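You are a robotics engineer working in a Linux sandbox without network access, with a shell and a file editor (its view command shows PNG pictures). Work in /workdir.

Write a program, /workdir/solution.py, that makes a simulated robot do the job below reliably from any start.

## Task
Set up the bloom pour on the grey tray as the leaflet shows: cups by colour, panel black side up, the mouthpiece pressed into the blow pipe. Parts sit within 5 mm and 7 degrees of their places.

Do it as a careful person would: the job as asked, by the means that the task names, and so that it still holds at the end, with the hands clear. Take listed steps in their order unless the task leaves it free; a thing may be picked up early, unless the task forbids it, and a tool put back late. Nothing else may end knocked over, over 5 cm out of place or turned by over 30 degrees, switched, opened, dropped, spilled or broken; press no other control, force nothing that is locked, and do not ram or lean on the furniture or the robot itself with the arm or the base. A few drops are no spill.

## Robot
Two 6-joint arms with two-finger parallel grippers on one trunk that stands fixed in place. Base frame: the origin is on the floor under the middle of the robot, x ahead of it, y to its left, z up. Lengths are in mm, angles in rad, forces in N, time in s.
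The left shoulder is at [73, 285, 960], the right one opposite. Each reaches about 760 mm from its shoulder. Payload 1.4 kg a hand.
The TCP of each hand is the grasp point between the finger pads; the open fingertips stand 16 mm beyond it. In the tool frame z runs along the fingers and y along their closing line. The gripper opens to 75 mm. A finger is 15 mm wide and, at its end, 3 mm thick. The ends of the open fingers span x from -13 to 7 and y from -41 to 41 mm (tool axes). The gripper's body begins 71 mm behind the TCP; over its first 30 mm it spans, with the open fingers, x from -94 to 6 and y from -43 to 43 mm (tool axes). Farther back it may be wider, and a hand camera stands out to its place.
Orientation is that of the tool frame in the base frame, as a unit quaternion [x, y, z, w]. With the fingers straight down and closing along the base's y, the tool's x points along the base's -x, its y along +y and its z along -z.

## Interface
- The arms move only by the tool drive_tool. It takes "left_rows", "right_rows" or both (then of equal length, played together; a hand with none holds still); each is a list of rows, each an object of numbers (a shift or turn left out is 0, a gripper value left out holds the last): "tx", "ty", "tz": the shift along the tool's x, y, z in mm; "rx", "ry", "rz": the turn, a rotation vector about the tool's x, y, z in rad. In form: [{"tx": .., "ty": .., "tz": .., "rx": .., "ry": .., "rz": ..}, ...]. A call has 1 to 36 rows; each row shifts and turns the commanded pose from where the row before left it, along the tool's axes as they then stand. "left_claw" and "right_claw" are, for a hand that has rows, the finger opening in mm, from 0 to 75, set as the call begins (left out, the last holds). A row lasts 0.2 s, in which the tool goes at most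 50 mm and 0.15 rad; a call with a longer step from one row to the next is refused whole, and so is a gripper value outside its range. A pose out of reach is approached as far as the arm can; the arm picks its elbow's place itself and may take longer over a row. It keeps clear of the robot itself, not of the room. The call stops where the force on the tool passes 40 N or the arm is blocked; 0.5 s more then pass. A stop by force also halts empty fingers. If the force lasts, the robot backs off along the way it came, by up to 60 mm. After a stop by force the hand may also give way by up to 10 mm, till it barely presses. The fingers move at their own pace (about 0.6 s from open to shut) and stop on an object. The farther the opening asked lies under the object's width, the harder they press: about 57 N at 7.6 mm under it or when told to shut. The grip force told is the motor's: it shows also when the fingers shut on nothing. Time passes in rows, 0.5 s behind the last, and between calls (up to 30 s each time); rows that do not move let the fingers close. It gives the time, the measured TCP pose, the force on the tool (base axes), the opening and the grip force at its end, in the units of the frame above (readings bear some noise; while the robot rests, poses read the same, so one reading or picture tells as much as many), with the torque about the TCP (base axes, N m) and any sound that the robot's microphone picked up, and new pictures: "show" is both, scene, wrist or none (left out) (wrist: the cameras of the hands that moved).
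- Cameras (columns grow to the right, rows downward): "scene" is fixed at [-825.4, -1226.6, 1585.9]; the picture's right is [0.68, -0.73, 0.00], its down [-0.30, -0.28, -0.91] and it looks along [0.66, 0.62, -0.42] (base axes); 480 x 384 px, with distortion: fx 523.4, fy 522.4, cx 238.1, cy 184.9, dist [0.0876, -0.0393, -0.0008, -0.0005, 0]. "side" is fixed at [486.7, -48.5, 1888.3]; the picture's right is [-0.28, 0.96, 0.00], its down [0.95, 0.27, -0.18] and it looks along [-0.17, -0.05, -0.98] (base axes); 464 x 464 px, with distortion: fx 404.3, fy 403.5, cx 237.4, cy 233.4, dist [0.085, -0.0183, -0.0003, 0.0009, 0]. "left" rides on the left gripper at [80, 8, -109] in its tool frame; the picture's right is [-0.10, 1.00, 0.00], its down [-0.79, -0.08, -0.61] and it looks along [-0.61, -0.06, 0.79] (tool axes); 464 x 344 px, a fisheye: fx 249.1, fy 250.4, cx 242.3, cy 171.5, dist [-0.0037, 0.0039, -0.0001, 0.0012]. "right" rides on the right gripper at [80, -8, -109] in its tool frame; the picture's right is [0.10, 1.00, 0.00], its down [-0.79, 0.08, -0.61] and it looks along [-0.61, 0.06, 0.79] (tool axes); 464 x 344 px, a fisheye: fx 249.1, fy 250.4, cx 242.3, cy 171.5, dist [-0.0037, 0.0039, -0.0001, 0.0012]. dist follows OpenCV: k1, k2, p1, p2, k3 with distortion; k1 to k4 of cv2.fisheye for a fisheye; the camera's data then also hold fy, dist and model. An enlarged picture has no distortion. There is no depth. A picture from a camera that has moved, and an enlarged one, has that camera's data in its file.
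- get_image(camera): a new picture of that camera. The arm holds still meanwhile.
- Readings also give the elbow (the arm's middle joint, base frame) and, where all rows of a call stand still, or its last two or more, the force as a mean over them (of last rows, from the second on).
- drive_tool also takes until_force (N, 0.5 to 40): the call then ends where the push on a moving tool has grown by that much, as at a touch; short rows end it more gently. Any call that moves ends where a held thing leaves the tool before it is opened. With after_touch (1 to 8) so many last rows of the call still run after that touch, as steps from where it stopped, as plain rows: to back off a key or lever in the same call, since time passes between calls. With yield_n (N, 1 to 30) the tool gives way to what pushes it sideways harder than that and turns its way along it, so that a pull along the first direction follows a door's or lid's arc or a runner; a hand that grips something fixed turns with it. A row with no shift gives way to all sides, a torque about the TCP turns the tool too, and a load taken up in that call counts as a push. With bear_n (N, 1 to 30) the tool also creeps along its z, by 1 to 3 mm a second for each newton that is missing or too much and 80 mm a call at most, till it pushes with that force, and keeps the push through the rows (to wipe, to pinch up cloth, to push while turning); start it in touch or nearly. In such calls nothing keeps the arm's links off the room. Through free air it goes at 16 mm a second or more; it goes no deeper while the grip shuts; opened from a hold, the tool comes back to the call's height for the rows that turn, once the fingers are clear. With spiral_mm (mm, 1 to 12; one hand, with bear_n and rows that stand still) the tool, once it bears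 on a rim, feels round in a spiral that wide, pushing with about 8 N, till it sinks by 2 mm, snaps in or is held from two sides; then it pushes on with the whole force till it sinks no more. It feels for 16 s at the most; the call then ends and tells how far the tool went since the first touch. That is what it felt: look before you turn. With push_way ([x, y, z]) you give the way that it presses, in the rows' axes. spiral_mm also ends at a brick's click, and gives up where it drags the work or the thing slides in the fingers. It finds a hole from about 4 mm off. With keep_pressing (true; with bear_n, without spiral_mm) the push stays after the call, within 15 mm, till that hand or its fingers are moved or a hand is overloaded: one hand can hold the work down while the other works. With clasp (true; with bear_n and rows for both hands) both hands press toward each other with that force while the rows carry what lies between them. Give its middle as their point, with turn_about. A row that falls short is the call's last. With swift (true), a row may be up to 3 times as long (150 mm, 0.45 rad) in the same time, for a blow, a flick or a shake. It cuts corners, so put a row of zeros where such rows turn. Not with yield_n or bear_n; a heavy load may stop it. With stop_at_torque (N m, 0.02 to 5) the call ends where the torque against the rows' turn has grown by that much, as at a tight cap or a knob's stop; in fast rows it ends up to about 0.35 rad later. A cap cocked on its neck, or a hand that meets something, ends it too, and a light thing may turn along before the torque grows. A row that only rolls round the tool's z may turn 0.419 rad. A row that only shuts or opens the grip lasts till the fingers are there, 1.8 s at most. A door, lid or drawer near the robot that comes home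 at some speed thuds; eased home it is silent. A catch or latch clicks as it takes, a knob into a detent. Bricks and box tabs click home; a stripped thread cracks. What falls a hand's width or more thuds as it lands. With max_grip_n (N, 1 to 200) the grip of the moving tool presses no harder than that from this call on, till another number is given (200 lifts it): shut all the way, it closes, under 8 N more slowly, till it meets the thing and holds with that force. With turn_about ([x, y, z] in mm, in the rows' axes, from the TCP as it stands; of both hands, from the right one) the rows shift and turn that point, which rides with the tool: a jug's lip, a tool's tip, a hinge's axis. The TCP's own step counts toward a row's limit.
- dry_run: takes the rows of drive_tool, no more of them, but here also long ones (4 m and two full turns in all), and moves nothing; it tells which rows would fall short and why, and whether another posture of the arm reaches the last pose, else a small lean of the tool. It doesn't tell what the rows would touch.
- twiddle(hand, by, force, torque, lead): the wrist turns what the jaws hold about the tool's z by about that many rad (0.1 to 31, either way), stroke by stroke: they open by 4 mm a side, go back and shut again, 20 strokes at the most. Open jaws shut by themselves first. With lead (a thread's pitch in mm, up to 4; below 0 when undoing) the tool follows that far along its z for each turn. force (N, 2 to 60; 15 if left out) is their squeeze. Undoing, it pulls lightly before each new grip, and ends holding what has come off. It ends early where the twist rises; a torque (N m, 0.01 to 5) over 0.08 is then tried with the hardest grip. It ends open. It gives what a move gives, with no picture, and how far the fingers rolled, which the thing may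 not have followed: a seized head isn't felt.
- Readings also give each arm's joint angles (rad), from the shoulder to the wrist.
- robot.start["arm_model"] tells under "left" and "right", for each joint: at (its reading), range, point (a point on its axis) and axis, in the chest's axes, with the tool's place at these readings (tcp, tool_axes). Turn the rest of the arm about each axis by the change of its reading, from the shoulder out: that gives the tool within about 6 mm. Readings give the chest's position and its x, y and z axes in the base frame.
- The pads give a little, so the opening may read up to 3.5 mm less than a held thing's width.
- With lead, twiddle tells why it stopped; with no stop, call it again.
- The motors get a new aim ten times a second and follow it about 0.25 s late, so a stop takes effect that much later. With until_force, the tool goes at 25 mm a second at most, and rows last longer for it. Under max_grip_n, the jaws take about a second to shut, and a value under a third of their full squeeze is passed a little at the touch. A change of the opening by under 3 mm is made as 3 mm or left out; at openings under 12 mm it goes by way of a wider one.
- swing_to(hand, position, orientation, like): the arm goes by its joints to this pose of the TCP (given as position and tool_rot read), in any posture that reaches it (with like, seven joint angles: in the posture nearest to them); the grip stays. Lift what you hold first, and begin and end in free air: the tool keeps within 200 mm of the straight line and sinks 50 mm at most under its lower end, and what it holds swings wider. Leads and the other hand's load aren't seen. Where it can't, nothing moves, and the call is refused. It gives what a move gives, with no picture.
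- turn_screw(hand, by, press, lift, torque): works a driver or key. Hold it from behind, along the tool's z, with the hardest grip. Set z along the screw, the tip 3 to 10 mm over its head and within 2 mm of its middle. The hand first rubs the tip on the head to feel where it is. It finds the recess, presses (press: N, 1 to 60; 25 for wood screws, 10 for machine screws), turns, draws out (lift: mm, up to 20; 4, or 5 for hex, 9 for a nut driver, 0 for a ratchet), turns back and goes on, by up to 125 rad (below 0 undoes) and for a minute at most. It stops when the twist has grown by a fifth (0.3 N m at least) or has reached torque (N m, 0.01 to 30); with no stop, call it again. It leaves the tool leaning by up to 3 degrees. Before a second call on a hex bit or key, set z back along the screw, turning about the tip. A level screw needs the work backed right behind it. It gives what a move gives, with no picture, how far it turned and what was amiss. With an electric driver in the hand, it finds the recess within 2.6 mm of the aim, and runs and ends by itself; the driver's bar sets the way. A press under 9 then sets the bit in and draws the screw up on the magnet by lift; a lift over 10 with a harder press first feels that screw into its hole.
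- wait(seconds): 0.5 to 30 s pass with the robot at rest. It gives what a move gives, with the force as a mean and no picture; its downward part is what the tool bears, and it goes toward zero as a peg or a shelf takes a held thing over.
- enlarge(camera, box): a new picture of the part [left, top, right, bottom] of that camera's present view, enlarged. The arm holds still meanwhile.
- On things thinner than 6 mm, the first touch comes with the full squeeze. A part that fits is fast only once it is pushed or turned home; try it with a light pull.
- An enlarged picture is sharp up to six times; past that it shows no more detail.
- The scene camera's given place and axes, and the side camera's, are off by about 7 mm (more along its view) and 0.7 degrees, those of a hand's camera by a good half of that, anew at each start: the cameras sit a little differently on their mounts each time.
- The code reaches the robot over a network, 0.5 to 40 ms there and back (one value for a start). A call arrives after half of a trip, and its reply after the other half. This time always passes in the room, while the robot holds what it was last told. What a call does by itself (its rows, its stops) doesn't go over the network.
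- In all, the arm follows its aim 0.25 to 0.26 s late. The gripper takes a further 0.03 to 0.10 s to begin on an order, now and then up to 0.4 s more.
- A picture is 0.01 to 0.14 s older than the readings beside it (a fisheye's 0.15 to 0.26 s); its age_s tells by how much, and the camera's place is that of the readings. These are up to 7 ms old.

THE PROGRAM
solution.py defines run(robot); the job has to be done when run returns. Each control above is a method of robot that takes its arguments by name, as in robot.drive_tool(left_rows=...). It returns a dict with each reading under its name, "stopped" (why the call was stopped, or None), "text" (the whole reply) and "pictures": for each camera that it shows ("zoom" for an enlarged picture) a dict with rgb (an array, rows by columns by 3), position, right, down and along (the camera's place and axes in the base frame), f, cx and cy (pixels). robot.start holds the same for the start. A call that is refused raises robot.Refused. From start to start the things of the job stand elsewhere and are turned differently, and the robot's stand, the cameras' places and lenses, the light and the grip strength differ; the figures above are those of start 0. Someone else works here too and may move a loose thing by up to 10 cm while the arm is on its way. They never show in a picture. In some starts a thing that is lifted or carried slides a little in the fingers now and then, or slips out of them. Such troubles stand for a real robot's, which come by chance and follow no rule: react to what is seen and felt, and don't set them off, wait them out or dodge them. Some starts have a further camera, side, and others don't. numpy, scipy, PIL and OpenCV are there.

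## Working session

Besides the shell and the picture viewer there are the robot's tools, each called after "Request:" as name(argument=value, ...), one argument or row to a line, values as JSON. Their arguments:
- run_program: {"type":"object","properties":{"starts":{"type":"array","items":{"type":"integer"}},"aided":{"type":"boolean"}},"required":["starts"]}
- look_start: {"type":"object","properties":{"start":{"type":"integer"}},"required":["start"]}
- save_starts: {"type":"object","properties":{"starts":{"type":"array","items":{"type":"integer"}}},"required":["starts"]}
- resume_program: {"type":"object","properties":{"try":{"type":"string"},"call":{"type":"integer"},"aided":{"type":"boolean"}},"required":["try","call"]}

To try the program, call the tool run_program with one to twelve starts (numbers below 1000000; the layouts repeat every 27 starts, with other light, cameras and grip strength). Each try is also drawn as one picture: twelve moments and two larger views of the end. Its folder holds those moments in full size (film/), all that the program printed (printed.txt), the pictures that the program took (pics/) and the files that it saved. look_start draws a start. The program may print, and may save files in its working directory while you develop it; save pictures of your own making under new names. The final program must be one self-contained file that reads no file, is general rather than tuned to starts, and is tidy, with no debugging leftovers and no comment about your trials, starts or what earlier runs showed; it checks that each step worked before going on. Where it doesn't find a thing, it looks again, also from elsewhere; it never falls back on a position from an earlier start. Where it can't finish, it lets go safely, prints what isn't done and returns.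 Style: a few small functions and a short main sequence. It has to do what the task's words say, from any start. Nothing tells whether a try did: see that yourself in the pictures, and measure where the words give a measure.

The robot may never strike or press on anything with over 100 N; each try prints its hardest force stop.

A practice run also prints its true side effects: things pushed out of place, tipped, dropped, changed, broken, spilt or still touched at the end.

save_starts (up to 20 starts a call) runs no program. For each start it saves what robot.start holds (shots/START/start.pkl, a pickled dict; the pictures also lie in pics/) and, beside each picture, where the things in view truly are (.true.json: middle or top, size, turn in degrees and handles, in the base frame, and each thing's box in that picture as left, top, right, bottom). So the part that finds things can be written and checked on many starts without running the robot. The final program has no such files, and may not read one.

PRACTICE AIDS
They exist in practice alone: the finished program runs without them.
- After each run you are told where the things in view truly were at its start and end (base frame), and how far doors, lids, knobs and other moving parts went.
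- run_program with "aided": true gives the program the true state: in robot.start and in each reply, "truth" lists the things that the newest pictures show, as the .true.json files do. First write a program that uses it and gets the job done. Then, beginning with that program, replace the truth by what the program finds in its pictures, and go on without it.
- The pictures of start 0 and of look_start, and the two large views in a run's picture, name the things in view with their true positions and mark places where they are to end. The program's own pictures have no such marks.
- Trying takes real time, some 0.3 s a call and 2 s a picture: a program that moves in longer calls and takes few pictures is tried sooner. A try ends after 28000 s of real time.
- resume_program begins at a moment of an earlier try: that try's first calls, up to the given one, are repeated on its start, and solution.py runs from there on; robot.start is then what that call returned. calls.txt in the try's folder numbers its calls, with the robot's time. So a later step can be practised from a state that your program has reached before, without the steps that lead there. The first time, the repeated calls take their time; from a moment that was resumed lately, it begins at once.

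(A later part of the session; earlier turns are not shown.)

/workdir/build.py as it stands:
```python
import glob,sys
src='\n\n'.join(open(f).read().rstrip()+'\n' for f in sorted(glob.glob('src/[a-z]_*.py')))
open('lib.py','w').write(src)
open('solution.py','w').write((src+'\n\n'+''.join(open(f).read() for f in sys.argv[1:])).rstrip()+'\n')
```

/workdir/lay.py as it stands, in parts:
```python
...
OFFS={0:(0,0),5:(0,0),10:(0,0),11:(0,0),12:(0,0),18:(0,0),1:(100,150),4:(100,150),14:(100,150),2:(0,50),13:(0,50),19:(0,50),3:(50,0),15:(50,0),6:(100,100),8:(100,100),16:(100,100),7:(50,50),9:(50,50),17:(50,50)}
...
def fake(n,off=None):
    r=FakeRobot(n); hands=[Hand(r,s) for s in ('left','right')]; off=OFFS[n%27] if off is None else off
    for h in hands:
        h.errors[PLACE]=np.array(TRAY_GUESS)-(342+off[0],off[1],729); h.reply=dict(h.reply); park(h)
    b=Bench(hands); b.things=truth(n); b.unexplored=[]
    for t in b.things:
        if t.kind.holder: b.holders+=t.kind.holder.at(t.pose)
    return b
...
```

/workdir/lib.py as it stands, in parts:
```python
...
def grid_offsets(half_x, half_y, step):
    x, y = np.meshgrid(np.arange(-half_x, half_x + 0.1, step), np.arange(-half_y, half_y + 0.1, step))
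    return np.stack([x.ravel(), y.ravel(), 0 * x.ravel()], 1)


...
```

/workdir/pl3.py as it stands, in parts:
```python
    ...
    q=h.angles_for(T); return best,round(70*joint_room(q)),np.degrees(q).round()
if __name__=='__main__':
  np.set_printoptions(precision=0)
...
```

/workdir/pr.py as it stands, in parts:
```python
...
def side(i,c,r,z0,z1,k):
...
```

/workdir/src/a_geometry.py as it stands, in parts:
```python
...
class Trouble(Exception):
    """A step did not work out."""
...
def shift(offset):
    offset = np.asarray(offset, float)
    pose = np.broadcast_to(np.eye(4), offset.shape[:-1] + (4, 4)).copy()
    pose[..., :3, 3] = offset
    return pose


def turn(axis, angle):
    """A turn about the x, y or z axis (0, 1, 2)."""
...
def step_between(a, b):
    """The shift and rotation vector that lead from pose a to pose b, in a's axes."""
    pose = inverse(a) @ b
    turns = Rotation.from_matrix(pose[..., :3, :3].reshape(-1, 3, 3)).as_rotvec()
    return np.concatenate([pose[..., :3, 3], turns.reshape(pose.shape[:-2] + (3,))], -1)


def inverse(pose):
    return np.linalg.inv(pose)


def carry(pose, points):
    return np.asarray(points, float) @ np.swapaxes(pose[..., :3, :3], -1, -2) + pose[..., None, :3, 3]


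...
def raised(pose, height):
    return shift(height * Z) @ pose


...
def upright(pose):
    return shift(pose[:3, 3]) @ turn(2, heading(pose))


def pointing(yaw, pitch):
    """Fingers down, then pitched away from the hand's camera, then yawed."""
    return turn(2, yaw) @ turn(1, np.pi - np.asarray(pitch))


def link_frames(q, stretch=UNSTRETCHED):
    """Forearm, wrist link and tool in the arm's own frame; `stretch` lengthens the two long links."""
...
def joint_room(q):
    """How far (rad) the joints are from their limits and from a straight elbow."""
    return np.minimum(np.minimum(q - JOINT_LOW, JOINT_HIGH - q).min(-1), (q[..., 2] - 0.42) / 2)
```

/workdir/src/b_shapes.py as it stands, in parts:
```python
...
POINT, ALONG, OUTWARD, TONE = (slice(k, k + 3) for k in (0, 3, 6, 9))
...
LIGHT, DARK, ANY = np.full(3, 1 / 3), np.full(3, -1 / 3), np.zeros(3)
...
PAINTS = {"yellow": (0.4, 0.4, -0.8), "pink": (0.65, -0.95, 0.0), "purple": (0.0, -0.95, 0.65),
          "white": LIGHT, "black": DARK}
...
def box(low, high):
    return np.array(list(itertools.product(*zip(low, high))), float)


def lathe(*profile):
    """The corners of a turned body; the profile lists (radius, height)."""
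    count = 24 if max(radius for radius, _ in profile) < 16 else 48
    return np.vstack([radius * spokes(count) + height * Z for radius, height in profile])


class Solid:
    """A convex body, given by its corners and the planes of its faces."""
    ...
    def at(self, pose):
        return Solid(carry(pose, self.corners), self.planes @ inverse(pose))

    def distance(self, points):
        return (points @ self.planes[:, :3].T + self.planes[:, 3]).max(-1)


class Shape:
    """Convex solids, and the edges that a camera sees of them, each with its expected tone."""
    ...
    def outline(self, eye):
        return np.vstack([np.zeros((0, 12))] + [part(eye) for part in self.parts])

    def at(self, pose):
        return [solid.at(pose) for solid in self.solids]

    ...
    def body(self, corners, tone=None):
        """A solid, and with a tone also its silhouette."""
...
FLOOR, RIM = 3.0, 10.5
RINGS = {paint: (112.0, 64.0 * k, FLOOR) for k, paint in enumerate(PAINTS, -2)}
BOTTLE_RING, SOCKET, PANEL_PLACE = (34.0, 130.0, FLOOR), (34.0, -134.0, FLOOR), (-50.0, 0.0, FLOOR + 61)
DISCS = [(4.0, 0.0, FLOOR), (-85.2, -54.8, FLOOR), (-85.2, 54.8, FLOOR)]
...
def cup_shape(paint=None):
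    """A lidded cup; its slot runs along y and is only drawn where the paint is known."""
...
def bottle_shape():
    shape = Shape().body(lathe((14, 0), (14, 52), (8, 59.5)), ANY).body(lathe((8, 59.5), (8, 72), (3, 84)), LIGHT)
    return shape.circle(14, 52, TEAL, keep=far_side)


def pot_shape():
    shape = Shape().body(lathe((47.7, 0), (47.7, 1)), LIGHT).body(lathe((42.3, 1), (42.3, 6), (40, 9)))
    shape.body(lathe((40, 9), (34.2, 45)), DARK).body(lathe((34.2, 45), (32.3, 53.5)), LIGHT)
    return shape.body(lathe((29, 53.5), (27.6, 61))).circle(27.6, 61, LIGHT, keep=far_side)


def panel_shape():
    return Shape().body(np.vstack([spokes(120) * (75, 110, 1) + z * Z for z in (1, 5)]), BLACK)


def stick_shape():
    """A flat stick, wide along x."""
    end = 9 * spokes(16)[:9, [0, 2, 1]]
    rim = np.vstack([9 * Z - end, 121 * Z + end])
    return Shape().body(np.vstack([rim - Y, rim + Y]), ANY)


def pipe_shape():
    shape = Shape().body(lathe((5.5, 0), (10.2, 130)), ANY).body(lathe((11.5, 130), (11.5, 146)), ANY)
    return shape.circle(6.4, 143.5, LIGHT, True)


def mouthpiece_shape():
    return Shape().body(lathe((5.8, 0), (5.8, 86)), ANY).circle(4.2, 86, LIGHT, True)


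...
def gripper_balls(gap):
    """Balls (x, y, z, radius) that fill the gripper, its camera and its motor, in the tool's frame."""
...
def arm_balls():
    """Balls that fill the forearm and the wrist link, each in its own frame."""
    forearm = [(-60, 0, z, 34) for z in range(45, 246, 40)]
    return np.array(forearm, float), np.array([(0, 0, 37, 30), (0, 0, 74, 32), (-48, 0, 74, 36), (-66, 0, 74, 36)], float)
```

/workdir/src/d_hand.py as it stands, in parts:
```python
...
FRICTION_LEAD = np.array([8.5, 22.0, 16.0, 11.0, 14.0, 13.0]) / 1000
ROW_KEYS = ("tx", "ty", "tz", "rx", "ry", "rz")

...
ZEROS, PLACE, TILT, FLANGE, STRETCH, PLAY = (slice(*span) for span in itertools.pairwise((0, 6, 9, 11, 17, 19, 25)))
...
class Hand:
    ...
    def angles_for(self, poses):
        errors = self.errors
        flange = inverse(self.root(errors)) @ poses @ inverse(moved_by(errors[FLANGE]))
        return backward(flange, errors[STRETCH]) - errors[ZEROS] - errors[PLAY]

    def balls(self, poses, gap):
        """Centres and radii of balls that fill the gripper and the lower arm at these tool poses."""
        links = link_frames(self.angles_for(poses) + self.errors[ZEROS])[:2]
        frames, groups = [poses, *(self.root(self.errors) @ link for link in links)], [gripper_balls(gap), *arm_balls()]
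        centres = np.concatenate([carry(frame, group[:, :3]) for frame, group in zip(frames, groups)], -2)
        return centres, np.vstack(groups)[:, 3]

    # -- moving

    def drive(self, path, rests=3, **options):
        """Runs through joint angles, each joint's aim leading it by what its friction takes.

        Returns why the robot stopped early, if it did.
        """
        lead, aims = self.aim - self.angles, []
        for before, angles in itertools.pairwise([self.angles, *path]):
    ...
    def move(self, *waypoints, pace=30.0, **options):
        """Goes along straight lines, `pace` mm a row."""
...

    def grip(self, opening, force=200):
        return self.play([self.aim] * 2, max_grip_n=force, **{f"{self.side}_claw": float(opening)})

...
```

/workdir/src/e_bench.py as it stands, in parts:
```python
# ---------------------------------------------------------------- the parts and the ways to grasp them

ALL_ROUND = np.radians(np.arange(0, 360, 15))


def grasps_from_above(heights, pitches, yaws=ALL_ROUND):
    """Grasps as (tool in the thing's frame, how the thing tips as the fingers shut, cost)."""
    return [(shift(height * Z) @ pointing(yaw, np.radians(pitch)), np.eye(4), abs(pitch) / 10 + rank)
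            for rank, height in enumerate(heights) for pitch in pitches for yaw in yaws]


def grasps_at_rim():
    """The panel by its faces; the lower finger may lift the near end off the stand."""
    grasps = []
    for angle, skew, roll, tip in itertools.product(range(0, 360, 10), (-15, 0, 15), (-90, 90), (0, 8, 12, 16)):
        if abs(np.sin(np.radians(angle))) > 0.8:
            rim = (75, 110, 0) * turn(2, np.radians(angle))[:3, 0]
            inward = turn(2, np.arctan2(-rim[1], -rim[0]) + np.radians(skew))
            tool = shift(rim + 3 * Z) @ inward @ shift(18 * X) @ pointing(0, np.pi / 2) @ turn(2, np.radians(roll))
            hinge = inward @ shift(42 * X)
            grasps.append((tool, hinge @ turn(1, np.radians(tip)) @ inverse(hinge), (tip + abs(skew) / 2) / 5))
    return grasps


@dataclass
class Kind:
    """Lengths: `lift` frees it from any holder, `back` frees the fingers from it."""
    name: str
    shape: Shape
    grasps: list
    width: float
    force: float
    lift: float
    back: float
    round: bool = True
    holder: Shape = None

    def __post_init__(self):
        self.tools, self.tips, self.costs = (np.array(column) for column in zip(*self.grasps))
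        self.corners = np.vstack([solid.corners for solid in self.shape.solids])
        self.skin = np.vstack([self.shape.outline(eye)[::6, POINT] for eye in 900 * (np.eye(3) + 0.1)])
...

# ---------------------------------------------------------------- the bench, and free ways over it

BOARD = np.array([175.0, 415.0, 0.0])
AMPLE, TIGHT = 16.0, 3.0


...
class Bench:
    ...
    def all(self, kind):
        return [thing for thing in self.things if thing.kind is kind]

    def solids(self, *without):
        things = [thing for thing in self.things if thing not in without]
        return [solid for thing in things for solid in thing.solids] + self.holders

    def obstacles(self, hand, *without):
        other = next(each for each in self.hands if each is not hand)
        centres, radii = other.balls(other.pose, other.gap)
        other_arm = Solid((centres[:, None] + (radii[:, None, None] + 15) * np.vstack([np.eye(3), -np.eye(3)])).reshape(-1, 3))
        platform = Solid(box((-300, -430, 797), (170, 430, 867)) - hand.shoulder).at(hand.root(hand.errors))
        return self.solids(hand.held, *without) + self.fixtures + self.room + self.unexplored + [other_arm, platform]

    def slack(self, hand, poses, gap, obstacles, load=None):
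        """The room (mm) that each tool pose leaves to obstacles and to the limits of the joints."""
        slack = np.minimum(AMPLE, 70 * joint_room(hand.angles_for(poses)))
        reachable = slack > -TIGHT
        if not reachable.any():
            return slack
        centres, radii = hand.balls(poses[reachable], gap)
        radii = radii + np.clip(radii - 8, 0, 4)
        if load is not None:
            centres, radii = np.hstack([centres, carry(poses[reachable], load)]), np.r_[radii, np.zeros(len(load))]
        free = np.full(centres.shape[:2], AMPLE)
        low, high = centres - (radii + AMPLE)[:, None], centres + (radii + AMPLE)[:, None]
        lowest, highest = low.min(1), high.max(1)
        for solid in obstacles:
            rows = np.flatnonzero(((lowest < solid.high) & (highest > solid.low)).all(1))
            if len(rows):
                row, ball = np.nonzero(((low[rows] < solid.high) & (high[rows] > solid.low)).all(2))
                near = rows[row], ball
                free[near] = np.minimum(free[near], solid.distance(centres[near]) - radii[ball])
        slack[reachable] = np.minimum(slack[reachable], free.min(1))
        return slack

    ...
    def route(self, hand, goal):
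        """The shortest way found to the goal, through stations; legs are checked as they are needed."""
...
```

```bash
cd /workdir && python - <<'E'
s=open('src/e_bench.py').read()
head='''# ---------------------------------------------------------------- the parts and the ways to grasp them

ALL_ROUND = np.radians(np.arange(0, 360, 15))


def grasps_from_above(heights, steepest, yaws=ALL_ROUND):
    """Grasps as (tool in the thing's frame, tool as the open fingers come in, cost)."""
    poses = [(shift(height * Z) @ pointing(yaw, np.radians(pitch)), pitch / 10 + rank / 2)
             for rank, height in enumerate(heights) for pitch in range(0, steepest + 1, 10) for yaw in yaws]
    return [(pose, pose, cost) for pose, cost in poses]


def grasps_at_rim():
    """The panel by its faces: the hand comes in steeply, and the lower finger lifts the near end."""
    grasps = []
    for end, angle, skew, roll in itertools.product((90, 270), range(-30, 31, 10), range(-30, 31, 10), (-90, 90)):
        rim = (75, 110, 0) * turn(2, np.radians(end + angle))[:3, 0]
        inward = shift(rim) @ turn(2, np.arctan2(-rim[1], -rim[0]) + np.radians(skew))
        level = shift(15 * X) @ pointing(0, np.pi / 2) @ turn(2, np.radians(roll))
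        entry = shift(-8 * Z) @ turn(1, np.radians(26)) @ shift(37.5 * Z) @ level
        grasps.append((inward @ shift(3 * Z) @ level, inward @ entry, (abs(angle) + abs(skew)) / 20))
    return grasps


def tipped(tools, angle, hinge):
    """The tool poses once the thing has tipped away from the hand, about a line `hinge` past its middle."""
    line = turn(2, np.arctan2(tools[..., 1, 2], tools[..., 0, 2])) @ shift(hinge * X)
    return line @ turn(1, angle) @ inverse(line) @ tools


@dataclass(eq=False)
class Kind:
    """`lift` frees it from its holder, `back` frees the fingers from it, `spins` counts its equal turns."""
    name: str
    count: int
    shape: Shape
    grasps: list
    width: float
    force: float
    lift: float
    back: float
    spins: int
    holder: Shape = None
    tips: tuple = (0,)

    def __post_init__(self):
        self.tools, self.entries, self.costs = (np.array(column) for column in zip(*self.grasps))
        self.corners = np.vstack([solid.corners for solid in self.shape.solids])
        self.skin = np.vstack([self.shape.outline(eye)[::6, POINT] for eye in 900 * (np.eye(3) + 0.1)])
        self.opening, self.release = (75 if len(self.tips) > 1 else min(75, self.width + more) for more in (18, 10))


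def round_holder(radius, top):
    return Shape().body(lathe((radius, 0), (radius, top)), ANY)


CUP = Kind("cup", 5, cup_shape(), grasps_from_above([44], 50), 50, 14, 35, 45, 2)
BOTTLE = Kind("bottle", 1, bottle_shape(), grasps_from_above([42], 50), 28, 14, 35, 70, 8)
POT = Kind("pot", 3, pot_shape(), grasps_from_above([61], 40), 66, 14, 35, 45, 8)
PANEL = Kind("panel", 1, panel_shape(), grasps_at_rim(), 6, 200, 45, 50, 2,
             Shape().body(box((-50, -45, -55), (50, 45, 0))), (6, 9, 12, 15, 18))
STICK = Kind("stick", 5, stick_shape(), grasps_from_above([100, 88, 113, 52], 60, (0, np.pi)), 2, 200, 48, 70, 2,
             Shape().body(box((-19, -13, 0), (19, 13, 30)), ANY))
PIPE = Kind("pipe", 1, pipe_shape(), grasps_from_above([137], 60), 23, 30, 55, 45, 8, round_holder(15, 36))
MOUTHPIECE = Kind("mouthpiece", 1, mouthpiece_shape(), grasps_from_above([62], 60), 11.6, 200, 50, 55, 8,
                  round_holder(13.7, 31))


class Thing:
    def __init__(self, kind, pose):
        self.kind, self.shape, self.paint, self.place = kind, kind.shape, None, None
        self.put(pose)

    def put(self, pose):
        self.pose, self.solids = pose, self.shape.at(pose)

    def __str__(self):
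        return f"{self.paint} {self.kind.name}" if self.paint else self.kind.name


@dataclass(eq=False)
class Place:
    """Where a thing is to rest, on the tray or in a `base`; it goes `depth` deep into what holds it."""
    offset: np.ndarray
    depth: float = 0.0
    tolerance: float = 1.5
    base: Thing = None
    paint: str = None

    @property
    def pose(self):
        return self.offset if self.base is None else self.base.pose @ self.offset


'''
s=head+s[s.index('# ---------------------------------------------------------------- the bench'):]
s=s.replace('''platform = Solid(box((-300, -430, 797), (170, 430, 867)) - hand.shoulder).at(hand.root(hand.errors))''','''platform = PLATFORM.at(hand.root(hand.errors) @ shift(-hand.shoulder))''')
s=s.replace('''AMPLE, TIGHT = 16.0, 3.0
''','''PLATFORM, PLATFORM_GUARD = Solid(box((-300, -430, 797), (162, 430, 859))), 9.0
AMPLE, TIGHT = 16.0, 3.0
''')
s=s.replace('''        slack = np.minimum(AMPLE, 70 * joint_room(hand.angles_for(poses)))
''','''        angles = hand.angles_for(poses)
        slack = np.minimum(AMPLE, 70 * joint_room(angles))
''').replace('''        centres, radii = hand.balls(poses[reachable], gap)
        radii = radii + np.clip(radii - 8, 0, 4)
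''','''        centres, radii = hand.balls(angles[reachable], gap, as_read=True)
        guard = (PLATFORM.distance(centres) - radii).min(1) - PLATFORM_GUARD
        centres, radii = hand.balls(angles[reachable], gap)
        radii = radii + np.clip(radii - 8, 0, 3)
''').replace("np.minimum(slack[reachable], free.min(1))","np.minimum.reduce([slack[reachable], guard, free.min(1)])").replace("other.balls(other.pose, other.gap)","other.balls(other.angles, other.gap)")
s=s.replace('''        other = next(each for each in self.hands if each is not hand)
''','''        other = self.other(hand)
''').replace('''    def solids(self''','''    def other(self, hand):
        return next(each for each in self.hands if each is not hand)

    def solids(self''')
s+='''
    def travel(self, hand, goal, **options):
        stopped = hand.move(*self.route(hand, goal), **options)
        if stopped:
            raise Trouble(f"the {hand.side} arm was stopped: {stopped}")

    def park(self, hand):
        if np.linalg.norm(hand.pose[:3, 3] - hand.rest[:3, 3]) > 25:
            self.travel(hand, hand.rest, rests=0)
'''
open('src/e_bench.py','w').write(s)

s=open('src/d_hand.py').read()
a=s.index('    def balls(self'); b=s.index('    # -- moving')
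s=s[:a]+'''    def own(self, position, yaw, pitch):
        """A tool pose given from the shoulder, with y and yaw (degrees) counted away from the other arm."""
        mirrored = np.multiply(position, (1, self.sign, 1))
        return self.root(self.errors) @ shift(mirrored) @ pointing(*np.radians([yaw * self.sign, pitch]))

    @property
    def rest(self):
        return self.own((220, 0, 60), 0, 25)

    def balls(self, angles, gap, as_read=False):
        """Centres and radii of balls that fill the lower arm and the gripper; `as_read`: in the robot's own frame."""
        root = shift(self.shoulder) if as_read else self.root(self.errors)
        links = link_frames(angles if as_read else angles + self.errors[ZEROS])
        groups = [*arm_balls(), gripper_balls(gap)]
        centres = np.concatenate([carry(root @ link, group[:, :3]) for link, group in zip(links, groups)], -2)
        return centres, np.vstack(groups)[:, 3]

'''+s[b:]
s=s.replace('''    def grip(self''','''    def settle(self, away, goal, tolerance, point=np.zeros(3)):
        """Comes in from `away` until a point of the tool's frame ends near enough to where the goal puts it.

        Every joint arrives from a definite side, so that what it falls short tells its friction.
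        """
        for _ in range(5):
            end = self.angles_for(goal)
            run_up = end - self.angles_for(away)
            way = np.where(run_up < 0, -1, 1)
            start = end - way * np.maximum(np.abs(run_up), RUN_UP)
            count = int(np.linalg.norm(step_between(away, goal)[:3]) / 12) + 2
            if self.drive([start, *np.linspace(start, end, count + 1)]):
                return False
            self.leads[(way + 1) // 2, np.arange(6)] += np.clip(0.7 * (end - self.angles), -0.008, 0.008)
            miss = (carry(self.pose, [point]) - carry(goal, [point]))[0]
            if np.linalg.norm(miss * (1, 1, 0.4)) < tolerance:
                return True
        return np.linalg.norm(miss) < 3 * tolerance

    def grip(self''')
s=s.replace('ROW_KEYS = ','RUN_UP = 0.012\nROW_KEYS = ')
open('src/d_hand.py','w').write(s)
E
cat > src/g_plan.py <<'E'
# ---------------------------------------------------------------- choosing hands and grasps

HOVER = 18.0
EASY, SECOND_LEG = 20.0, 4.0


@dataclass
class Stances:
    """For each grasp of a kind, relative to the resting thing: where the fingers shut or open, and where they pass."""
    costs: np.ndarray
    tools: np.ndarray
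    entries: np.ndarray


@dataclass
class Leg:
    """One hand takes a thing and brings it to a place."""
    cost: float
    hand: Hand
    thing: Thing
    place: Place
    grasp: int
    start: Stances
    end: Stances


def stances(bench, hand, thing, rest, spins, gap, height):
    """The best way to stand at a thing resting there, for each grasp; the cost is infinite where room lacks."""
    kind = thing.kind
    hinge = 80 if (np.abs(rest[:2, 3]) < 150).all() else 42
    variants = list(itertools.product(turn(2, np.arange(spins) * 2 * np.pi / spins), kind.tips))
    tools = np.array([spin @ tipped(kind.tools, np.radians(tip), hinge) for spin, tip in variants])
    entries = np.array([spin @ kind.entries for spin, _ in variants])
    obstacles, slack = bench.obstacles(hand, thing), np.full(tools.shape[:2], AMPLE)
    passing = [rest @ entries @ shift(-share * kind.back * Z) for share in (1, 0.5, 0)]
    for poses in [rest @ tools, raised(rest @ tools, height), raised(rest @ tools, height / 2), *passing]:
        left = slack >= TIGHT
        slack[left] = np.minimum(slack[left], bench.slack(hand, poses[left], gap, obstacles))
    costs = np.where(slack >= TIGHT, 60 / (np.abs(slack) + 2), np.inf) + np.array([[tip / 4] for _, tip in variants])
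    costs += 0.5 * np.abs(hand.angles_for(rest @ tools)[..., 5])
    best = costs.argmin(0), np.arange(len(kind.tools))
    return Stances(costs[best], tools[best], entries[best])


def taking(bench, hand, thing, rest):
    return stances(bench, hand, thing, rest, 1, thing.kind.opening, thing.kind.lift)


def leaving(bench, hand, thing, place):
    return stances(bench, hand, thing, place.pose, thing.kind.spins, thing.kind.release, place.depth + HOVER)


def best_leg(hand, thing, place, start, end, allowed=True):
    costs = np.where(allowed, start.costs + end.costs + thing.kind.costs, np.inf)
    return Leg(costs.min(), hand, thing, place, costs.argmin(), start, end)


def total(legs):
    return sum(leg.cost + SECOND_LEG for leg in legs) - SECOND_LEG


def free_spots(bench, thing):
    """Level spots on the board or on the tray's floor, clear of everything."""
    spots = grid_offsets(140, 375, 25)
    spots[:, 2] = np.where((np.abs(spots[:, :2]) < (150, 165)).all(1), FLOOR, 0)
    solids = bench.solids(thing) + bench.fixtures
    room = np.min([solid.distance(spots + 6 * Z) for solid in solids], 0) - np.abs(thing.kind.corners[:, :2]).max()
    return bench.random.permutation(spots[room > 8])


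def relays(bench, thing, place, starts, ends):
    """Ways with a stop on a free spot, where a hand takes the thing anew."""
    for spot in free_spots(bench, thing)[:24]:
        stop = Place(shift(spot) @ turn(2, bench.random.uniform(0, np.pi)))
        first = [best_leg(hand, thing, stop, starts[hand], leaving(bench, hand, thing, stop)) for hand in bench.hands]
        second = [best_leg(hand, thing, place, taking(bench, hand, thing, stop.pose), ends[hand]) for hand in bench.hands]
        yield [min(legs, key=lambda leg: leg.cost) for legs in (first, second)]


def handovers(bench, thing, place, starts, ends):
    """Ways on which one hand holds a stick low and flat, and the other takes it by its top from the far side."""
    tools = thing.kind.tools
    low, high = (tools[:, 2, 3] < 60) & (tools[:, 2, 2] > -0.55), tools[:, 2, 3] > 110
    middle = np.mean([hand.own((300, 0, 0), 0, 0)[:3, 3] for hand in bench.hands], 0) * (1, 1, 0)
    for giver, taker in itertools.permutations(bench.hands):
        for height, yaw in itertools.product((130, 170), (-np.pi / 2, np.pi / 2)):
            meeting = Place(shift(middle + height * Z) @ turn(2, yaw))
            facing = (meeting.pose @ tools)[:, 1, 0] * giver.sign > 0
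            yield [best_leg(giver, thing, meeting, starts[giver], taking(bench, giver, thing, meeting.pose), low & facing),
                   best_leg(taker, thing, place, taking(bench, taker, thing, meeting.pose), ends[taker], high & ~facing)]


def choose(bench, pairs):
    """The easiest way, as one or two legs, to bring one of the things to its place."""
    starts = {thing: {hand: taking(bench, hand, thing, thing.pose) for hand in bench.hands} for thing in dict(pairs)}
    ends = {(thing, place): {hand: leaving(bench, hand, thing, place) for hand in bench.hands} for thing, place in pairs}
    ways = [[best_leg(hand, thing, place, starts[thing][hand], ends[thing, place][hand])]
            for thing, place in pairs for hand in bench.hands]
    if min(map(total, ways)) > EASY:
        for thing, place in pairs:
            detours = handovers if thing.kind is STICK else relays
            if thing.kind is STICK or thing.kind.holder is None:
                ways.extend(detours(bench, thing, place, starts[thing], ends[thing, place]))
    way = min(ways, key=total)
    if np.isinf(total(way)):
        raise Trouble(f"no way to bring the {pairs[0][0]} to its place")
    return way
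E
cat > pl.py <<'E'
from lay import *
import sys
def desc(p):
    T=p.thing.pose@p.start.tools[p.grasp]; pitch=np.degrees(np.arccos(-T[2,2])); y=T[:3,1] if p.thing.kind is not PANEL else np.cross(Z,T[:3,2])
    E=p.place.pose@p.end.tools[p.grasp]
    return f"{p.hand.side[0]}{p.thing.paint[:2] if p.thing.paint else ''}[{p.start.costs[p.grasp]:.0f}+{p.end.costs[p.grasp]:.0f} y{np.degrees(np.arctan2(-y[0],y[1])):.0f} p{pitch:.0f}"+(f"/{np.degrees(np.arccos(-E[2,2])):.0f}" if p.thing.kind is PANEL else f" h{p.thing.kind.tools[p.grasp][2,3]:.0f}" if p.thing.kind is STICK else '')+"]"
def sim(b,p,air=False,keep=False):
    h,t=p.hand,p.thing; k=t.kind; s=''; g=p.grasp
    if not keep: park(b.other(h))
    h.reply[f'{h.side}_finger_gap']=k.opening
    try: s+=str(len(b.route(h,t.pose@p.start.entries[g]@shift(-k.back*Z))))
    except Trouble: s+='!ROUTE1'
    if keep: park(b.other(h))
    h.angles=h.angles_for(raised(t.pose@p.start.tools[g],k.lift)); h.held,h.hold=t,inverse(k.tools[g]); h.reply[f'{h.side}_finger_gap']=k.width
    E=p.place.pose@p.end.tools[g]
    try: s+=str(len(b.route(h,raised(E,p.place.depth+HOVER))))
    except Trouble: s+='!ROUTE2'
    h.held=None; t.put(upright(E@h.hold) if k is not PANEL else p.place.pose); h.angles=h.angles_for(E if air else p.place.pose@p.end.entries[g]@shift(-k.back*Z)); h.reply[f'{h.side}_finger_gap']=k.release
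    return s
def job(n,off=None):
    b=fake(n,off); t0=time.time(); print(n,off or OFFS[n])
    def steps():
        yield CUP,[Place(shift(RINGS[p]),15,paint=p) for p in PAINTS]
        yield BOTTLE,[Place(shift(BOTTLE_RING),17)]
        yield POT,[Place(shift(d),10) for d in DISCS]
        yield PANEL,[Place(shift(PANEL_PLACE))]
        yield STICK,[Place(shift(RINGS[p])@shift(2*Z)@turn(2,np.pi/2),48) for p in PAINTS]
        yield PIPE,[Place(shift(SOCKET),40)]
        yield MOUTHPIECE,[Place(shift(SOCKET)@shift(128*Z),18)]
    for kind,places in steps():
        s=[]; todo=list(places)
        while todo:
            for h in b.hands: park(h)
            free=[t for t in b.all(kind) if t.place is None]
            try:
                if kind is STICK:
                    ways=[]
                    for p in todo:
                        try: ways.append(choose(b,[(t,p) for t in free]))
                        except Trouble: pass
                    if not ways: raise Trouble
                    way=max(ways,key=total)
                else: way=choose(b,[(t,p) for t in free for p in todo if t.paint==p.paint])
            except Trouble: s.append(f'NONE{[places.index(p) for p in todo]}'); break
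            todo.remove(way[-1].place); way[0].thing.place=way[-1].place
            s.append((f'{way[0].thing.pose[1,3]:.0f}>{places.index(way[-1].place)}:' if len(places)>1 and kind is not CUP else '')+'>'.join(desc(p)+sim(b,p,kind is STICK and len(way)>1 and i==0,kind is STICK and i==1) for i,p in enumerate(way)))
        print('  ',kind.name,' '.join(s))
    print('  t',round(time.time()-t0))
if __name__=='__main__':
    for a in sys.argv[1:]:
        a=[int(x) for x in a.split(',')]; job(a[0],tuple(a[1:]) or None)
E
python build.py && python pl.py 0 4 6 3 2 7
```

```text
0 (0, 0)
   cup rpu[4+4 y45 p10]12 rye[8+4 y30 p0]12 rbl[7+4 y60 p30]22 rwh[8+3 y-31 p0]12>lwh[4+5 y-13 p0]13 rpi[8+4 y30 p0]11>rpi[4+5 y-127 p0]12
   bottle r[4+5 y36 p50]22
   pot 236>0:l[3+3 y-11 p0]13 362>1:l[4+3 y-15 p0]13 -300>2:r[5+3 y85 p0]13
   panel NONE[0]
   stick -318>4:r[4+4 y-0 p50 h113]12 -359>3:r[6+4 y-0 p30 h100]12 -277>2:r[4+4 y-0 p20 h113]12 -236>0:r[4+4 y-0 p10 h113]13 -195>1:r[3+4 y-0 p10 h100]12
   pipe r[4+3 y45 p0]11
   mouthpiece r[4+3 y-90 p40]12
  t 21
4 (100, 150)
   cup lpu[5+5 y60 p0]12 lye[3+5 y-60 p30]13 lbl[4+4 y-15 p30]12 lpi[3+5 y-60 p20]12 lwh[4+7 y-114 p40]13
   bottle l[3+5 y-29 p40]12
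   pot 237>1:l[4+3 y95 p0]13 362>0:l[3+3 y30 p30]13 -300>2:r[4+4 y-20 p30]1!ROUTE2
   panel r[9+12 y80 p78/78]!ROUTE11
   stick -195>2:l[6+4 y-0 p50 h100]12 -236>1:l[4+8 y-0 p60 h113]12 NONE[0, 3, 4]
   pipe r[4+3 y-60 p40]11
   mouthpiece r[5+3 y-30 p60]12
  t 18
6 (100, 100)
   cup lpu[4+5 y-45 p20]13 lye[3+4 y-60 p40]22 lbl[4+6 y-60 p40]12 rpi[4+8 y-62 p30]12 rwh[5+11 y62 p50]22
   bottle r[3+5 y-8 p50]22
   pot 237>0:l[4+3 y-70 p0]13 -279>1:r[4+4 y124 p0]12 377>2:l[4+3 y73 p40]12
   panel r[9+9 y80 p78/84]22
   stick -195>3:l[5+7 y-0 p60 h100]12 -318>2:r[12+4 y-0 p60 h52]23>l[4+4 y-90 p50 h113]11 -277>0:r[4+6 y-0 p50 h113]12 -236>1:r[3+8 y-0 p60 h113]12 NONE[4]
   pipe r[4+3 y-60 p40]11
   mouthpiece r[5+3 y-30 p60]12
  t 19
3 (50, 0)
   cup rye[5+5 y120 p0]13 rpu[4+4 y45 p20]12 rpi[7+6 y105 p0]12 rbl[7+4 y45 p40]22 rwh[4+4 y-110 p0]12>lwh[4+5 y49 p10]12
   bottle r[4+6 y-62 p30]11
   pot 237>1:l[3+3 y-10 p0]13 362>2:l[4+3 y-15 p0]12 -300>0:r[5+3 y85 p0]12
   panel r[9+9 y80 p78/81]21
   stick -318>4:r[5+4 y-0 p60 h100]12 -277>3:r[4+4 y-0 p50 h113]12 -359>2:r[4+4 y-0 p40 h113]12 -236>1:r[4+4 y-0 p30 h113]13 -195>0:r[3+4 y-0 p10 h88]12
   pipe r[4+4 y45 p0]11
   mouthpiece r[4+4 y-90 p40]12
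  t 15
2 (0, 50)
   cup rye[8+4 y30 p0]13 rpu[4+5 y60 p20]12 rpi[8+6 y13 p0]12 rbl[4+6 y75 p40]12 rwh[8+3 y-15 p0]12>lwh[4+5 y-32 p0]12
   bottle r[4+5 y52 p50]12
   pot 237>2:l[3+3 y5 p0]13 362>1:l[4+3 y-15 p0]13 -300>0:r[5+3 y85 p0]13
   panel NONE[0]
   stick -318>4:r[5+4 y-0 p60 h100]12 -359>3:r[5+4 y-0 p40 h100]12 -277>2:r[4+4 y-0 p30 h113]12 -236>1:r[4+4 y-0 p20 h113]12 -195>0:r[4+4 y-0 p10 h100]12
   pipe r[4+3 y45 p0]11
   mouthpiece r[4+3 y-90 p40]12
  t 17
7 (50, 50)
   cup rye[5+5 y120 p0]13 lpu[3+4 y-45 p30]12 rpi[8+5 y75 p20]12 rbl[5+4 y60 p50]22 rwh[4+4 y-72 p0]12>lwh[4+5 y58 p0]12
   bottle r[4+5 y-65 p40]11
   pot 237>1:l[3+3 y5 p0]13 362>2:l[4+3 y-15 p0]12 -300>0:r[3+3 y10 p20]12
   panel r[9+9 y80 p78/81]22
   stick -195>4:l[5+4 y-0 p60 h100]12 -318>3:r[5+4 y-0 p60 h100]12 -277>2:r[4+4 y-0 p50 h113]12 -236>1:r[3+4 y-0 p30 h88]12 -359>0:r[4+4 y-0 p20 h100]11
   pipe r[4+4 y45 p0]11
   mouthpiece r[4+3 y-90 p40]12
  t 17
```

```bash
cd /workdir && cat > pl3.py <<'E'
from pl import *
def setup(off,upto):
    b=fake(8,off)
    for t in b.all(CUP): t.put(shift(RINGS[t.paint]))
    b.all(BOTTLE)[0].put(shift(BOTTLE_RING))
    for t,d in zip(b.all(POT),DISCS): t.put(shift(d))
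    if upto>0: b.all(PANEL)[0].put(shift(PANEL_PLACE))
    return b
def why(b,h,t,T,gap):
    q=h.angles_for(T); c,r=h.balls(q,gap); r=r+np.clip(r-8,0,3); best=(99,)
    for o in b.obstacles(h,t):
        d=o.distance(c)-r
        if d.min()<best[0]: best=(round(d.min()),int(d.argmin()),c[d.argmin()].round(),((o.low+o.high)/2).round())
    c,r=h.balls(q,gap,True); d=PLATFORM.distance(c)-r-PLATFORM_GUARD
    return f"obst {best} guard {d.min():.0f}#{d.argmin()} joint {70*joint_room(q):.0f} {np.degrees(q).round()}"
if __name__=='__main__':
  np.set_printoptions(precision=0)
  G=list(itertools.product((90, 270), range(-30, 31, 10), range(-30, 31, 10), (-90, 90)))
  for off in [(0,0)]:
    b=setup(off,0); t=b.all(PANEL)[0]; h=b.hands[1]; P=Place(shift(PANEL_PLACE))
    s,e=taking(b,h,t,t.pose),leaving(b,h,t,P)
    print('pick',[(G[i][1:],round(s.costs[i])) for i in np.flatnonzero(np.isfinite(s.costs))])
    print('place',[(G[i][1:],round(e.costs[i])) for i in np.flatnonzero(np.isfinite(e.costs)) if G[i][0]==270])
    for g in [(270,20,0,-90),(270,30,-20,-90),(270,10,20,-90),(270,0,10,-90),(270,0,-10,90),(270,30,-30,90)]:
        i=G.index(g); print(g,'yaw',np.degrees(np.arctan2(PANEL.tools[i,1,2],PANEL.tools[i,0,2])).round())
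        for nm,rest,hg in (('pick',t.pose,42),('place',P.pose,80)):
            for tip in (9,15): print('   ',nm,tip,why(b,h,t,rest@tipped(PANEL.tools[i],np.radians(tip),hg),75))
            print('   ',nm,'entry',why(b,h,t,rest@PANEL.entries[i],75)); print('   ',nm,'back',why(b,h,t,rest@PANEL.entries[i]@shift(-50*Z),75))
E
python pl3.py
```

```text
pick [((0, 10, -90), 14), ((10, 0, -90), 11), ((20, -10, -90), 10), ((30, -30, -90), 13), ((30, -20, -90), 9), ((30, -10, -90), 14)]
place [((0, 0, 90), 11), ((10, -10, 90), 11), ((20, -30, 90), 13)]
(270, 20, 0, -90) yaw 104.0
    pick 9 obst (-1, 153, array([ 33., 117.,  97.]), array([ 34., 130.,  75.])) guard 36#3 joint 22 [  57.   61.  112.  -70.  -46. -100.]
    pick 15 obst (11, 155, array([ 59., 127., 115.]), array([ 34., 130.,  75.])) guard 37#4 joint 16 [  58.   54.  113.  -55.  -44. -105.]
    pick entry obst (12, 155, array([ 55., 143., 119.]), array([ 34., 130.,  75.])) guard 33#106 joint 6 [  60.   51.  108.  -35.  -39. -113.]
    pick back obst (12, 105, array([-69., 108.,  74.]), array([-85.,  55.,  52.])) guard 43#106 joint 2 [  55.   43.  117.  -34.  -43. -117.]
    place 9 obst (19, 15, array([-37., -80.,  53.]), array([-85., -55.,  30.])) guard 64#106 joint -46 [ 10.  43. 131.  30. -80. 155.]
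    place 15 obst (22, 15, array([-37., -80.,  70.]), array([-85., -55.,  30.])) guard 62#106 joint -65 [ 12.  32. 137.  20. -75. 171.]
    place entry obst (17, 15, array([-37., -80.,  42.]), array([-85., -55.,  52.])) guard 58#106 joint -70 [  16.   29.  141.    5.  -64. -175.]
    place back obst (27, 53, array([ -11., -144.,   73.]), array([  34., -134.,   23.])) guard 68#106 joint -54 [  6.  28. 134.  34. -63. 162.]
(270, 30, -20, -90) yaw 91.0
    pick 9 obst (1, 147, array([-79.,  94.,  98.]), array([-85.,  55.,  60.])) guard 21#4 joint 18 [ 60.  62. 112. -73. -31. -95.]
    pick 15 obst (11, 155, array([ 53., 113., 113.]), array([ 34., 130.,  75.])) guard 21#4 joint 23 [ 61.  55. 113. -60. -30. -99.]
    pick entry obst (12, 155, array([ 53., 129., 119.]), array([ 34., 130.,  75.])) guard 28#5 joint 17 [  62.   53.  107.  -40.  -26. -104.]
    pick back obst (21, 128, array([-79., 114.,  98.]), array([-85.,  55.,  60.])) guard 33#5 joint 15 [  59.   44.  119.  -42.  -29. -106.]
    place 9 obst (20, 99, array([ -16., -137.,   52.]), array([  34., -134.,   23.])) guard 27#5 joint -9 [  14.   47.  155.  -75.  -75. -125.]
    place 15 obst (20, 99, array([ -16., -137.,   74.]), array([  34., -134.,   23.])) guard 36#5 joint -22 [  16.   31.  155.  -49.  -70. -136.]
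    place entry obst (20, 99, array([ -16., -134.,   62.]), array([  34., -134.,   23.])) guard 46#5 joint -30 [  20.   28.  152.  -34.  -58. -142.]
    place back obst (24, 33, array([  -7., -128.,   69.]), array([  34., -134.,   23.])) guard 64#106 joint -54 [  10.   20.  150.   -6.  -63. -162.]
(270, 10, 20, -90) yaw 117.0
    pick 9 obst (-9, 113, array([-102.,   89.,   60.]), array([-85.,  55.,  52.])) guard 43#106 joint 14 [  54.   61.  109.  -61.  -61. -107.]
    pick 15 obst (3, 113, array([-103.,   91.,   83.]), array([-85.,  55.,  60.])) guard 40#106 joint 3 [  55.   54.  110.  -43.  -58. -116.]
    pick entry obst (10, 113, array([-107.,  100.,   84.]), array([-85.,  55.,  60.])) guard 31#106 joint -11 [  57.   51.  104.  -22.  -51. -127.]
    pick back obst (8, 105, array([-61., 101.,  74.]), array([-85.,  55.,  52.])) guard 51#106 joint -18 [  52.   45.  110.  -15.  -54. -133.]
    place 9 obst (10, 15, array([-54., -88.,  52.]), array([-85., -55.,  30.])) guard 68#106 joint 3 [  9.  55. 114.  74. -70. 115.]
    place 15 obst (14, 15, array([-54., -88.,  69.]), array([-85., -55.,  52.])) guard 64#106 joint -15 [ 10.  44. 120.  63. -68. 131.]
    place entry obst (8, 15, array([-55., -88.,  42.]), array([-85., -55.,  30.])) guard 56#106 joint -42 [ 14.  36. 128.  40. -61. 153.]
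    place back obst (23, 155, array([  98., -180.,  150.]), array([ 141., -195.,   65.])) guard 76#106 joint -24 [  5.  37. 121.  59. -57. 138.]
(270, 0, 10, -90) yaw 100.0
    pick 9 obst (-1, 155, array([ 29., 108.,  90.]), array([ 34., 130.,  75.])) guard 8#4 joint 14 [ 61.  60. 118. -77. -39. -97.]
    pick 15 obst (9, 155, array([ 28., 113., 116.]), array([ 34., 130.,  75.])) guard 8#106 joint 20 [  61.   52.  119.  -63.  -37. -102.]
    pick entry obst (11, 106, array([-153.,  159.,  134.]), array([-411.,    0.,   99.])) guard 5#106 joint 12 [  63.   49.  114.  -42.  -33. -108.]
    pick back obst (7, 103, array([-89., 105.,  74.]), array([-85.,  55.,  52.])) guard 12#106 joint 9 [  59.   41.  124.  -43.  -36. -111.]
    place 9 obst (4, 15, array([-61., -85.,  53.]), array([-85., -55.,  30.])) guard 34#106 joint -76 [ 10.  37. 148.  -5. -81. 180.]
    place 15 obst (11, 15, array([-61., -86.,  70.]), array([-85., -55.,  60.])) guard 33#106 joint -66 [  12.   26.  151.   -4.  -75. -172.]
    place entry obst (2, 15, array([-61., -85.,  42.]), array([-85., -55.,  30.])) guard 30#106 joint -56 [  17.   25.  153.  -12.  -63. -164.]
    place back obst (43, 106, array([-121., -187.,  164.]), array([-411.,    0.,   99.])) guard 37#106 joint -63 [  5.  22. 145.  22. -64. 169.]
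(270, 0, -10, 90) yaw 80.0
    pick 9 obst (-19, 154, array([-179.,  108.,   90.]), array([-411.,    0.,   99.])) guard -25#154 joint 16 [ 56.  62. 113. -75. -23.  86.]
    pick 15 obst (-18, 154, array([-178.,  113.,  116.]), array([-411.,    0.,   99.])) guard -24#154 joint 31 [ 57.  54. 114. -62. -22.  84.]
    pick entry obst (-15, 154, array([-175.,  129.,  119.]), array([-411.,    0.,   99.])) guard -21#154 joint 46 [ 58.  52. 108. -43. -20.  80.]
    pick back obst (-9, 154, array([-183.,   85.,  141.]), array([-411.,    0.,   99.])) guard -15#154 joint 48 [ 55.  43. 121. -46. -22.  79.]
    place 9 obst (6, 154, array([-154., -193.,  105.]), array([-411.,    0.,   99.])) guard -0#154 joint 4 [  9.  49. 152. -85. -69.  65.]
    place 15 obst (7, 154, array([-153., -188.,  135.]), array([-411.,    0.,   99.])) guard 1#154 joint 27 [ 10.  34. 153. -59. -65.  55.]
    place entry obst (7, 10, array([-51., -83.,  42.]), array([-85., -55.,  52.])) guard 4#154 joint 31 [ 14.  31. 149. -40. -55.  46.]
    place back obst (2, 154, array([-158., -217.,  150.]), array([-411.,    0.,   99.])) guard -4#154 joint 31 [  5.  22. 150. -19. -60.  31.]
(270, 30, -30, 90) yaw 81.0
    pick 9 obst (-20, 106, array([ 36., 138.,  55.]), array([ 34., 130.,  33.])) guard 15#154 joint 25 [ 53.  65. 103. -68. -28.  85.]
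    pick 15 obst (-15, 106, array([ 36., 139.,  75.]), array([ 34., 130.,  75.])) guard 15#154 joint 40 [ 53.  59. 103. -55. -27.  82.]
    pick entry obst (-18, 107, array([ 35., 132.,  84.]), array([ 34., 130.,  75.])) guard 18#154 joint 45 [ 55.  57.  97. -35. -24.  78.]
    pick back obst (10, 106, array([ 31., 104.,  98.]), array([ 34., 130.,  75.])) guard 11#154 joint 51 [ 52.  48. 110. -38. -26.  76.]
    place 9 obst (-8, 104, array([  22., -143.,   50.]), array([  34., -134.,   23.])) guard 40#154 joint 15 [ 10.  50. 142. -76. -69.  65.]
    place 15 obst (14, 100, array([  -2., -139.,   72.]), array([  34., -134.,   23.])) guard 40#154 joint 28 [ 12.  38. 143. -52. -65.  55.]
    place entry obst (3, 94, array([   8., -129.,   59.]), array([  34., -134.,   23.])) guard 43#154 joint 40 [ 15.  34. 138. -32. -55.  45.]
    place back obst (22, 30, array([  -5., -125.,   67.]), array([  34., -134.,   23.])) guard 36#154 joint 34 [  7.  27. 139. -15. -60.  32.]
```

```bash
cd /workdir && cat > pl4.py <<'E'
from pl3 import *
np.set_printoptions(precision=0)
G=list(itertools.product(range(-30,61,5),range(-45,46,5),(-90,90)))
def parts(angle,skew,roll):
    rim=(75,110,0)*turn(2,np.radians(270+angle))[:3,0]; inward=shift(rim)@turn(2,np.arctan2(-rim[1],-rim[0])+np.radians(skew))
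    return inward,shift(15*X)@pointing(0,np.pi/2)@turn(2,np.radians(roll))
IN,LV=map(np.array,zip(*[parts(*g) for g in G])); TO=IN@shift(3*Z)@LV
def ent(e): return IN@shift(-7*Z)@turn(1,np.radians(e))@shift(37.5*Z)@LV
for off in [(0,0),(0,50),(0,100),(0,150),(0,-50),(50,0),(100,150)]:
    b=setup(off,0); t=b.all(PANEL)[0]; h=b.hands[1]; ob=b.obstacles(h,t); print(off); R={}
    for nm,rest,hg,up in (('pick',t.pose,42,30),('place',shift(PANEL_PLACE),80,18)):
        tips=(0,3,5,7,9,12,15,18,21); es=(0,3,6,9,12,15,18,22,26,32)
        A=np.array([np.minimum(b.slack(h,rest@tipped(TO,np.radians(tip),hg),75,ob),b.slack(h,raised(rest@tipped(TO,np.radians(tip),hg),up),6,ob)) for tip in tips])
        B=np.array([np.min([b.slack(h,rest@ent(e)@shift(-d*Z),75,ob) for d in (0,22,44)],0) for e in es])
        R[nm]=(A.max(0),np.array(tips)[A.argmax(0)],B.max(0),np.array(es)[B.argmax(0)])
    w=np.min([R[n][k] for n in R for k in (0,2)],0)
    for i in np.argsort(-w)[:4]: print('   ',G[i],'yaw',round(np.degrees(np.arctan2(TO[i,1,2],TO[i,0,2]))),round(w[i]),{n:np.array([x[i] for x in R[n]]) for n in R})
E
python pl4.py
```

```text
(0, 0)
    (45, -20, 90) yaw 104 6 {'pick': array([ 7., 21.,  6., 32.]), 'place': array([16., 21.,  7., 32.])}
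    (45, -15, 90) yaw 109 6 {'pick': array([ 7., 18.,  6., 32.]), 'place': array([ 8., 21.,  6., 32.])}
    (45, -25, 90) yaw 99 5 {'pick': array([ 7., 21.,  5., 32.]), 'place': array([16., 18.,  7., 32.])}
    (35, -45, -90) yaw 71 5 {'pick': array([ 6., 21., 16., 32.]), 'place': array([12., 21.,  5., 22.])}
(0, 50)
    (35, -40, -90) yaw 76 8 {'pick': array([ 8., 21., 16., 32.]), 'place': array([14., 21.,  8., 22.])}
    (30, -40, -90) yaw 71 8 {'pick': array([ 8., 21., 11., 32.]), 'place': array([16., 21., 11., 26.])}
    (40, -45, -90) yaw 75 8 {'pick': array([ 8., 21., 13., 32.]), 'place': array([15., 21.,  9., 22.])}
    (10, 20, 90) yaw 117 7 {'pick': array([16., 21.,  7., 32.]), 'place': array([10., 21.,  7., 32.])}
(0, 100)
    (40, -40, -90) yaw 80 11 {'pick': array([11., 18., 11., 26.]), 'place': array([16., 18., 11., 22.])}
    (25, -30, -90) yaw 78 11 {'pick': array([13., 21., 13., 32.]), 'place': array([16., 21., 11., 26.])}
    (30, -35, -90) yaw 76 11 {'pick': array([11., 21., 15., 32.]), 'place': array([16., 21., 12., 26.])}
    (35, -35, -90) yaw 81 10 {'pick': array([13., 18., 13., 26.]), 'place': array([16., 18., 10., 22.])}
(0, 150)
    (20, -15, -90) yaw 89 10 {'pick': array([13., 15., 13., 26.]), 'place': array([15., 15., 10., 18.])}
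    (25, -20, -90) yaw 88 9 {'pick': array([11., 15.,  9., 26.]), 'place': array([15., 15., 11., 18.])}
    (25, -25, -90) yaw 83 9 {'pick': array([ 9., 15., 13., 26.]), 'place': array([16., 18., 14., 22.])}
    (15, -10, -90) yaw 90 9 {'pick': array([14., 15., 13., 26.]), 'place': array([14., 15.,  9., 15.])}
(0, -50)
    (45, -25, 90) yaw 99 5 {'pick': array([ 7., 21.,  5., 32.]), 'place': array([ 9., 21.,  6., 32.])}
    (10, 5, -90) yaw 102 4 {'pick': array([12., 18.,  5., 22.]), 'place': array([4., 7., 7., 6.])}
    (5, 10, -90) yaw 103 4 {'pick': array([11., 18.,  4., 22.]), 'place': array([6., 7., 5., 6.])}
    (45, -30, 90) yaw 94 3 {'pick': array([ 8., 21.,  3., 32.]), 'place': array([16., 21.,  7., 32.])}
(50, 0)
    (15, -40, 90) yaw 60 16 {'pick': array([16., 15., 16., 32.]), 'place': array([16., 18., 16., 18.])}
    (20, -45, 90) yaw 59 15 {'pick': array([16., 18., 15., 26.]), 'place': array([16., 18., 16., 22.])}
    (10, -30, 90) yaw 67 14 {'pick': array([16., 15., 14., 32.]), 'place': array([16., 15., 16., 15.])}
    (15, -45, 90) yaw 55 14 {'pick': array([16., 18., 14., 32.]), 'place': array([16., 18., 16., 22.])}
(100, 150)
    (5, -20, -90) yaw 73 12 {'pick': array([16., 12., 12., 22.]), 'place': array([16., 15., 12., 26.])}
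    (5, -15, -90) yaw 78 11 {'pick': array([16., 12., 12., 22.]), 'place': array([16., 15., 11., 18.])}
    (10, -15, -90) yaw 82 11 {'pick': array([16., 15., 11., 22.]), 'place': array([16., 12., 13., 12.])}
    (10, -20, -90) yaw 77 10 {'pick': array([15., 12., 10., 22.]), 'place': array([16., 15., 15., 18.])}
```

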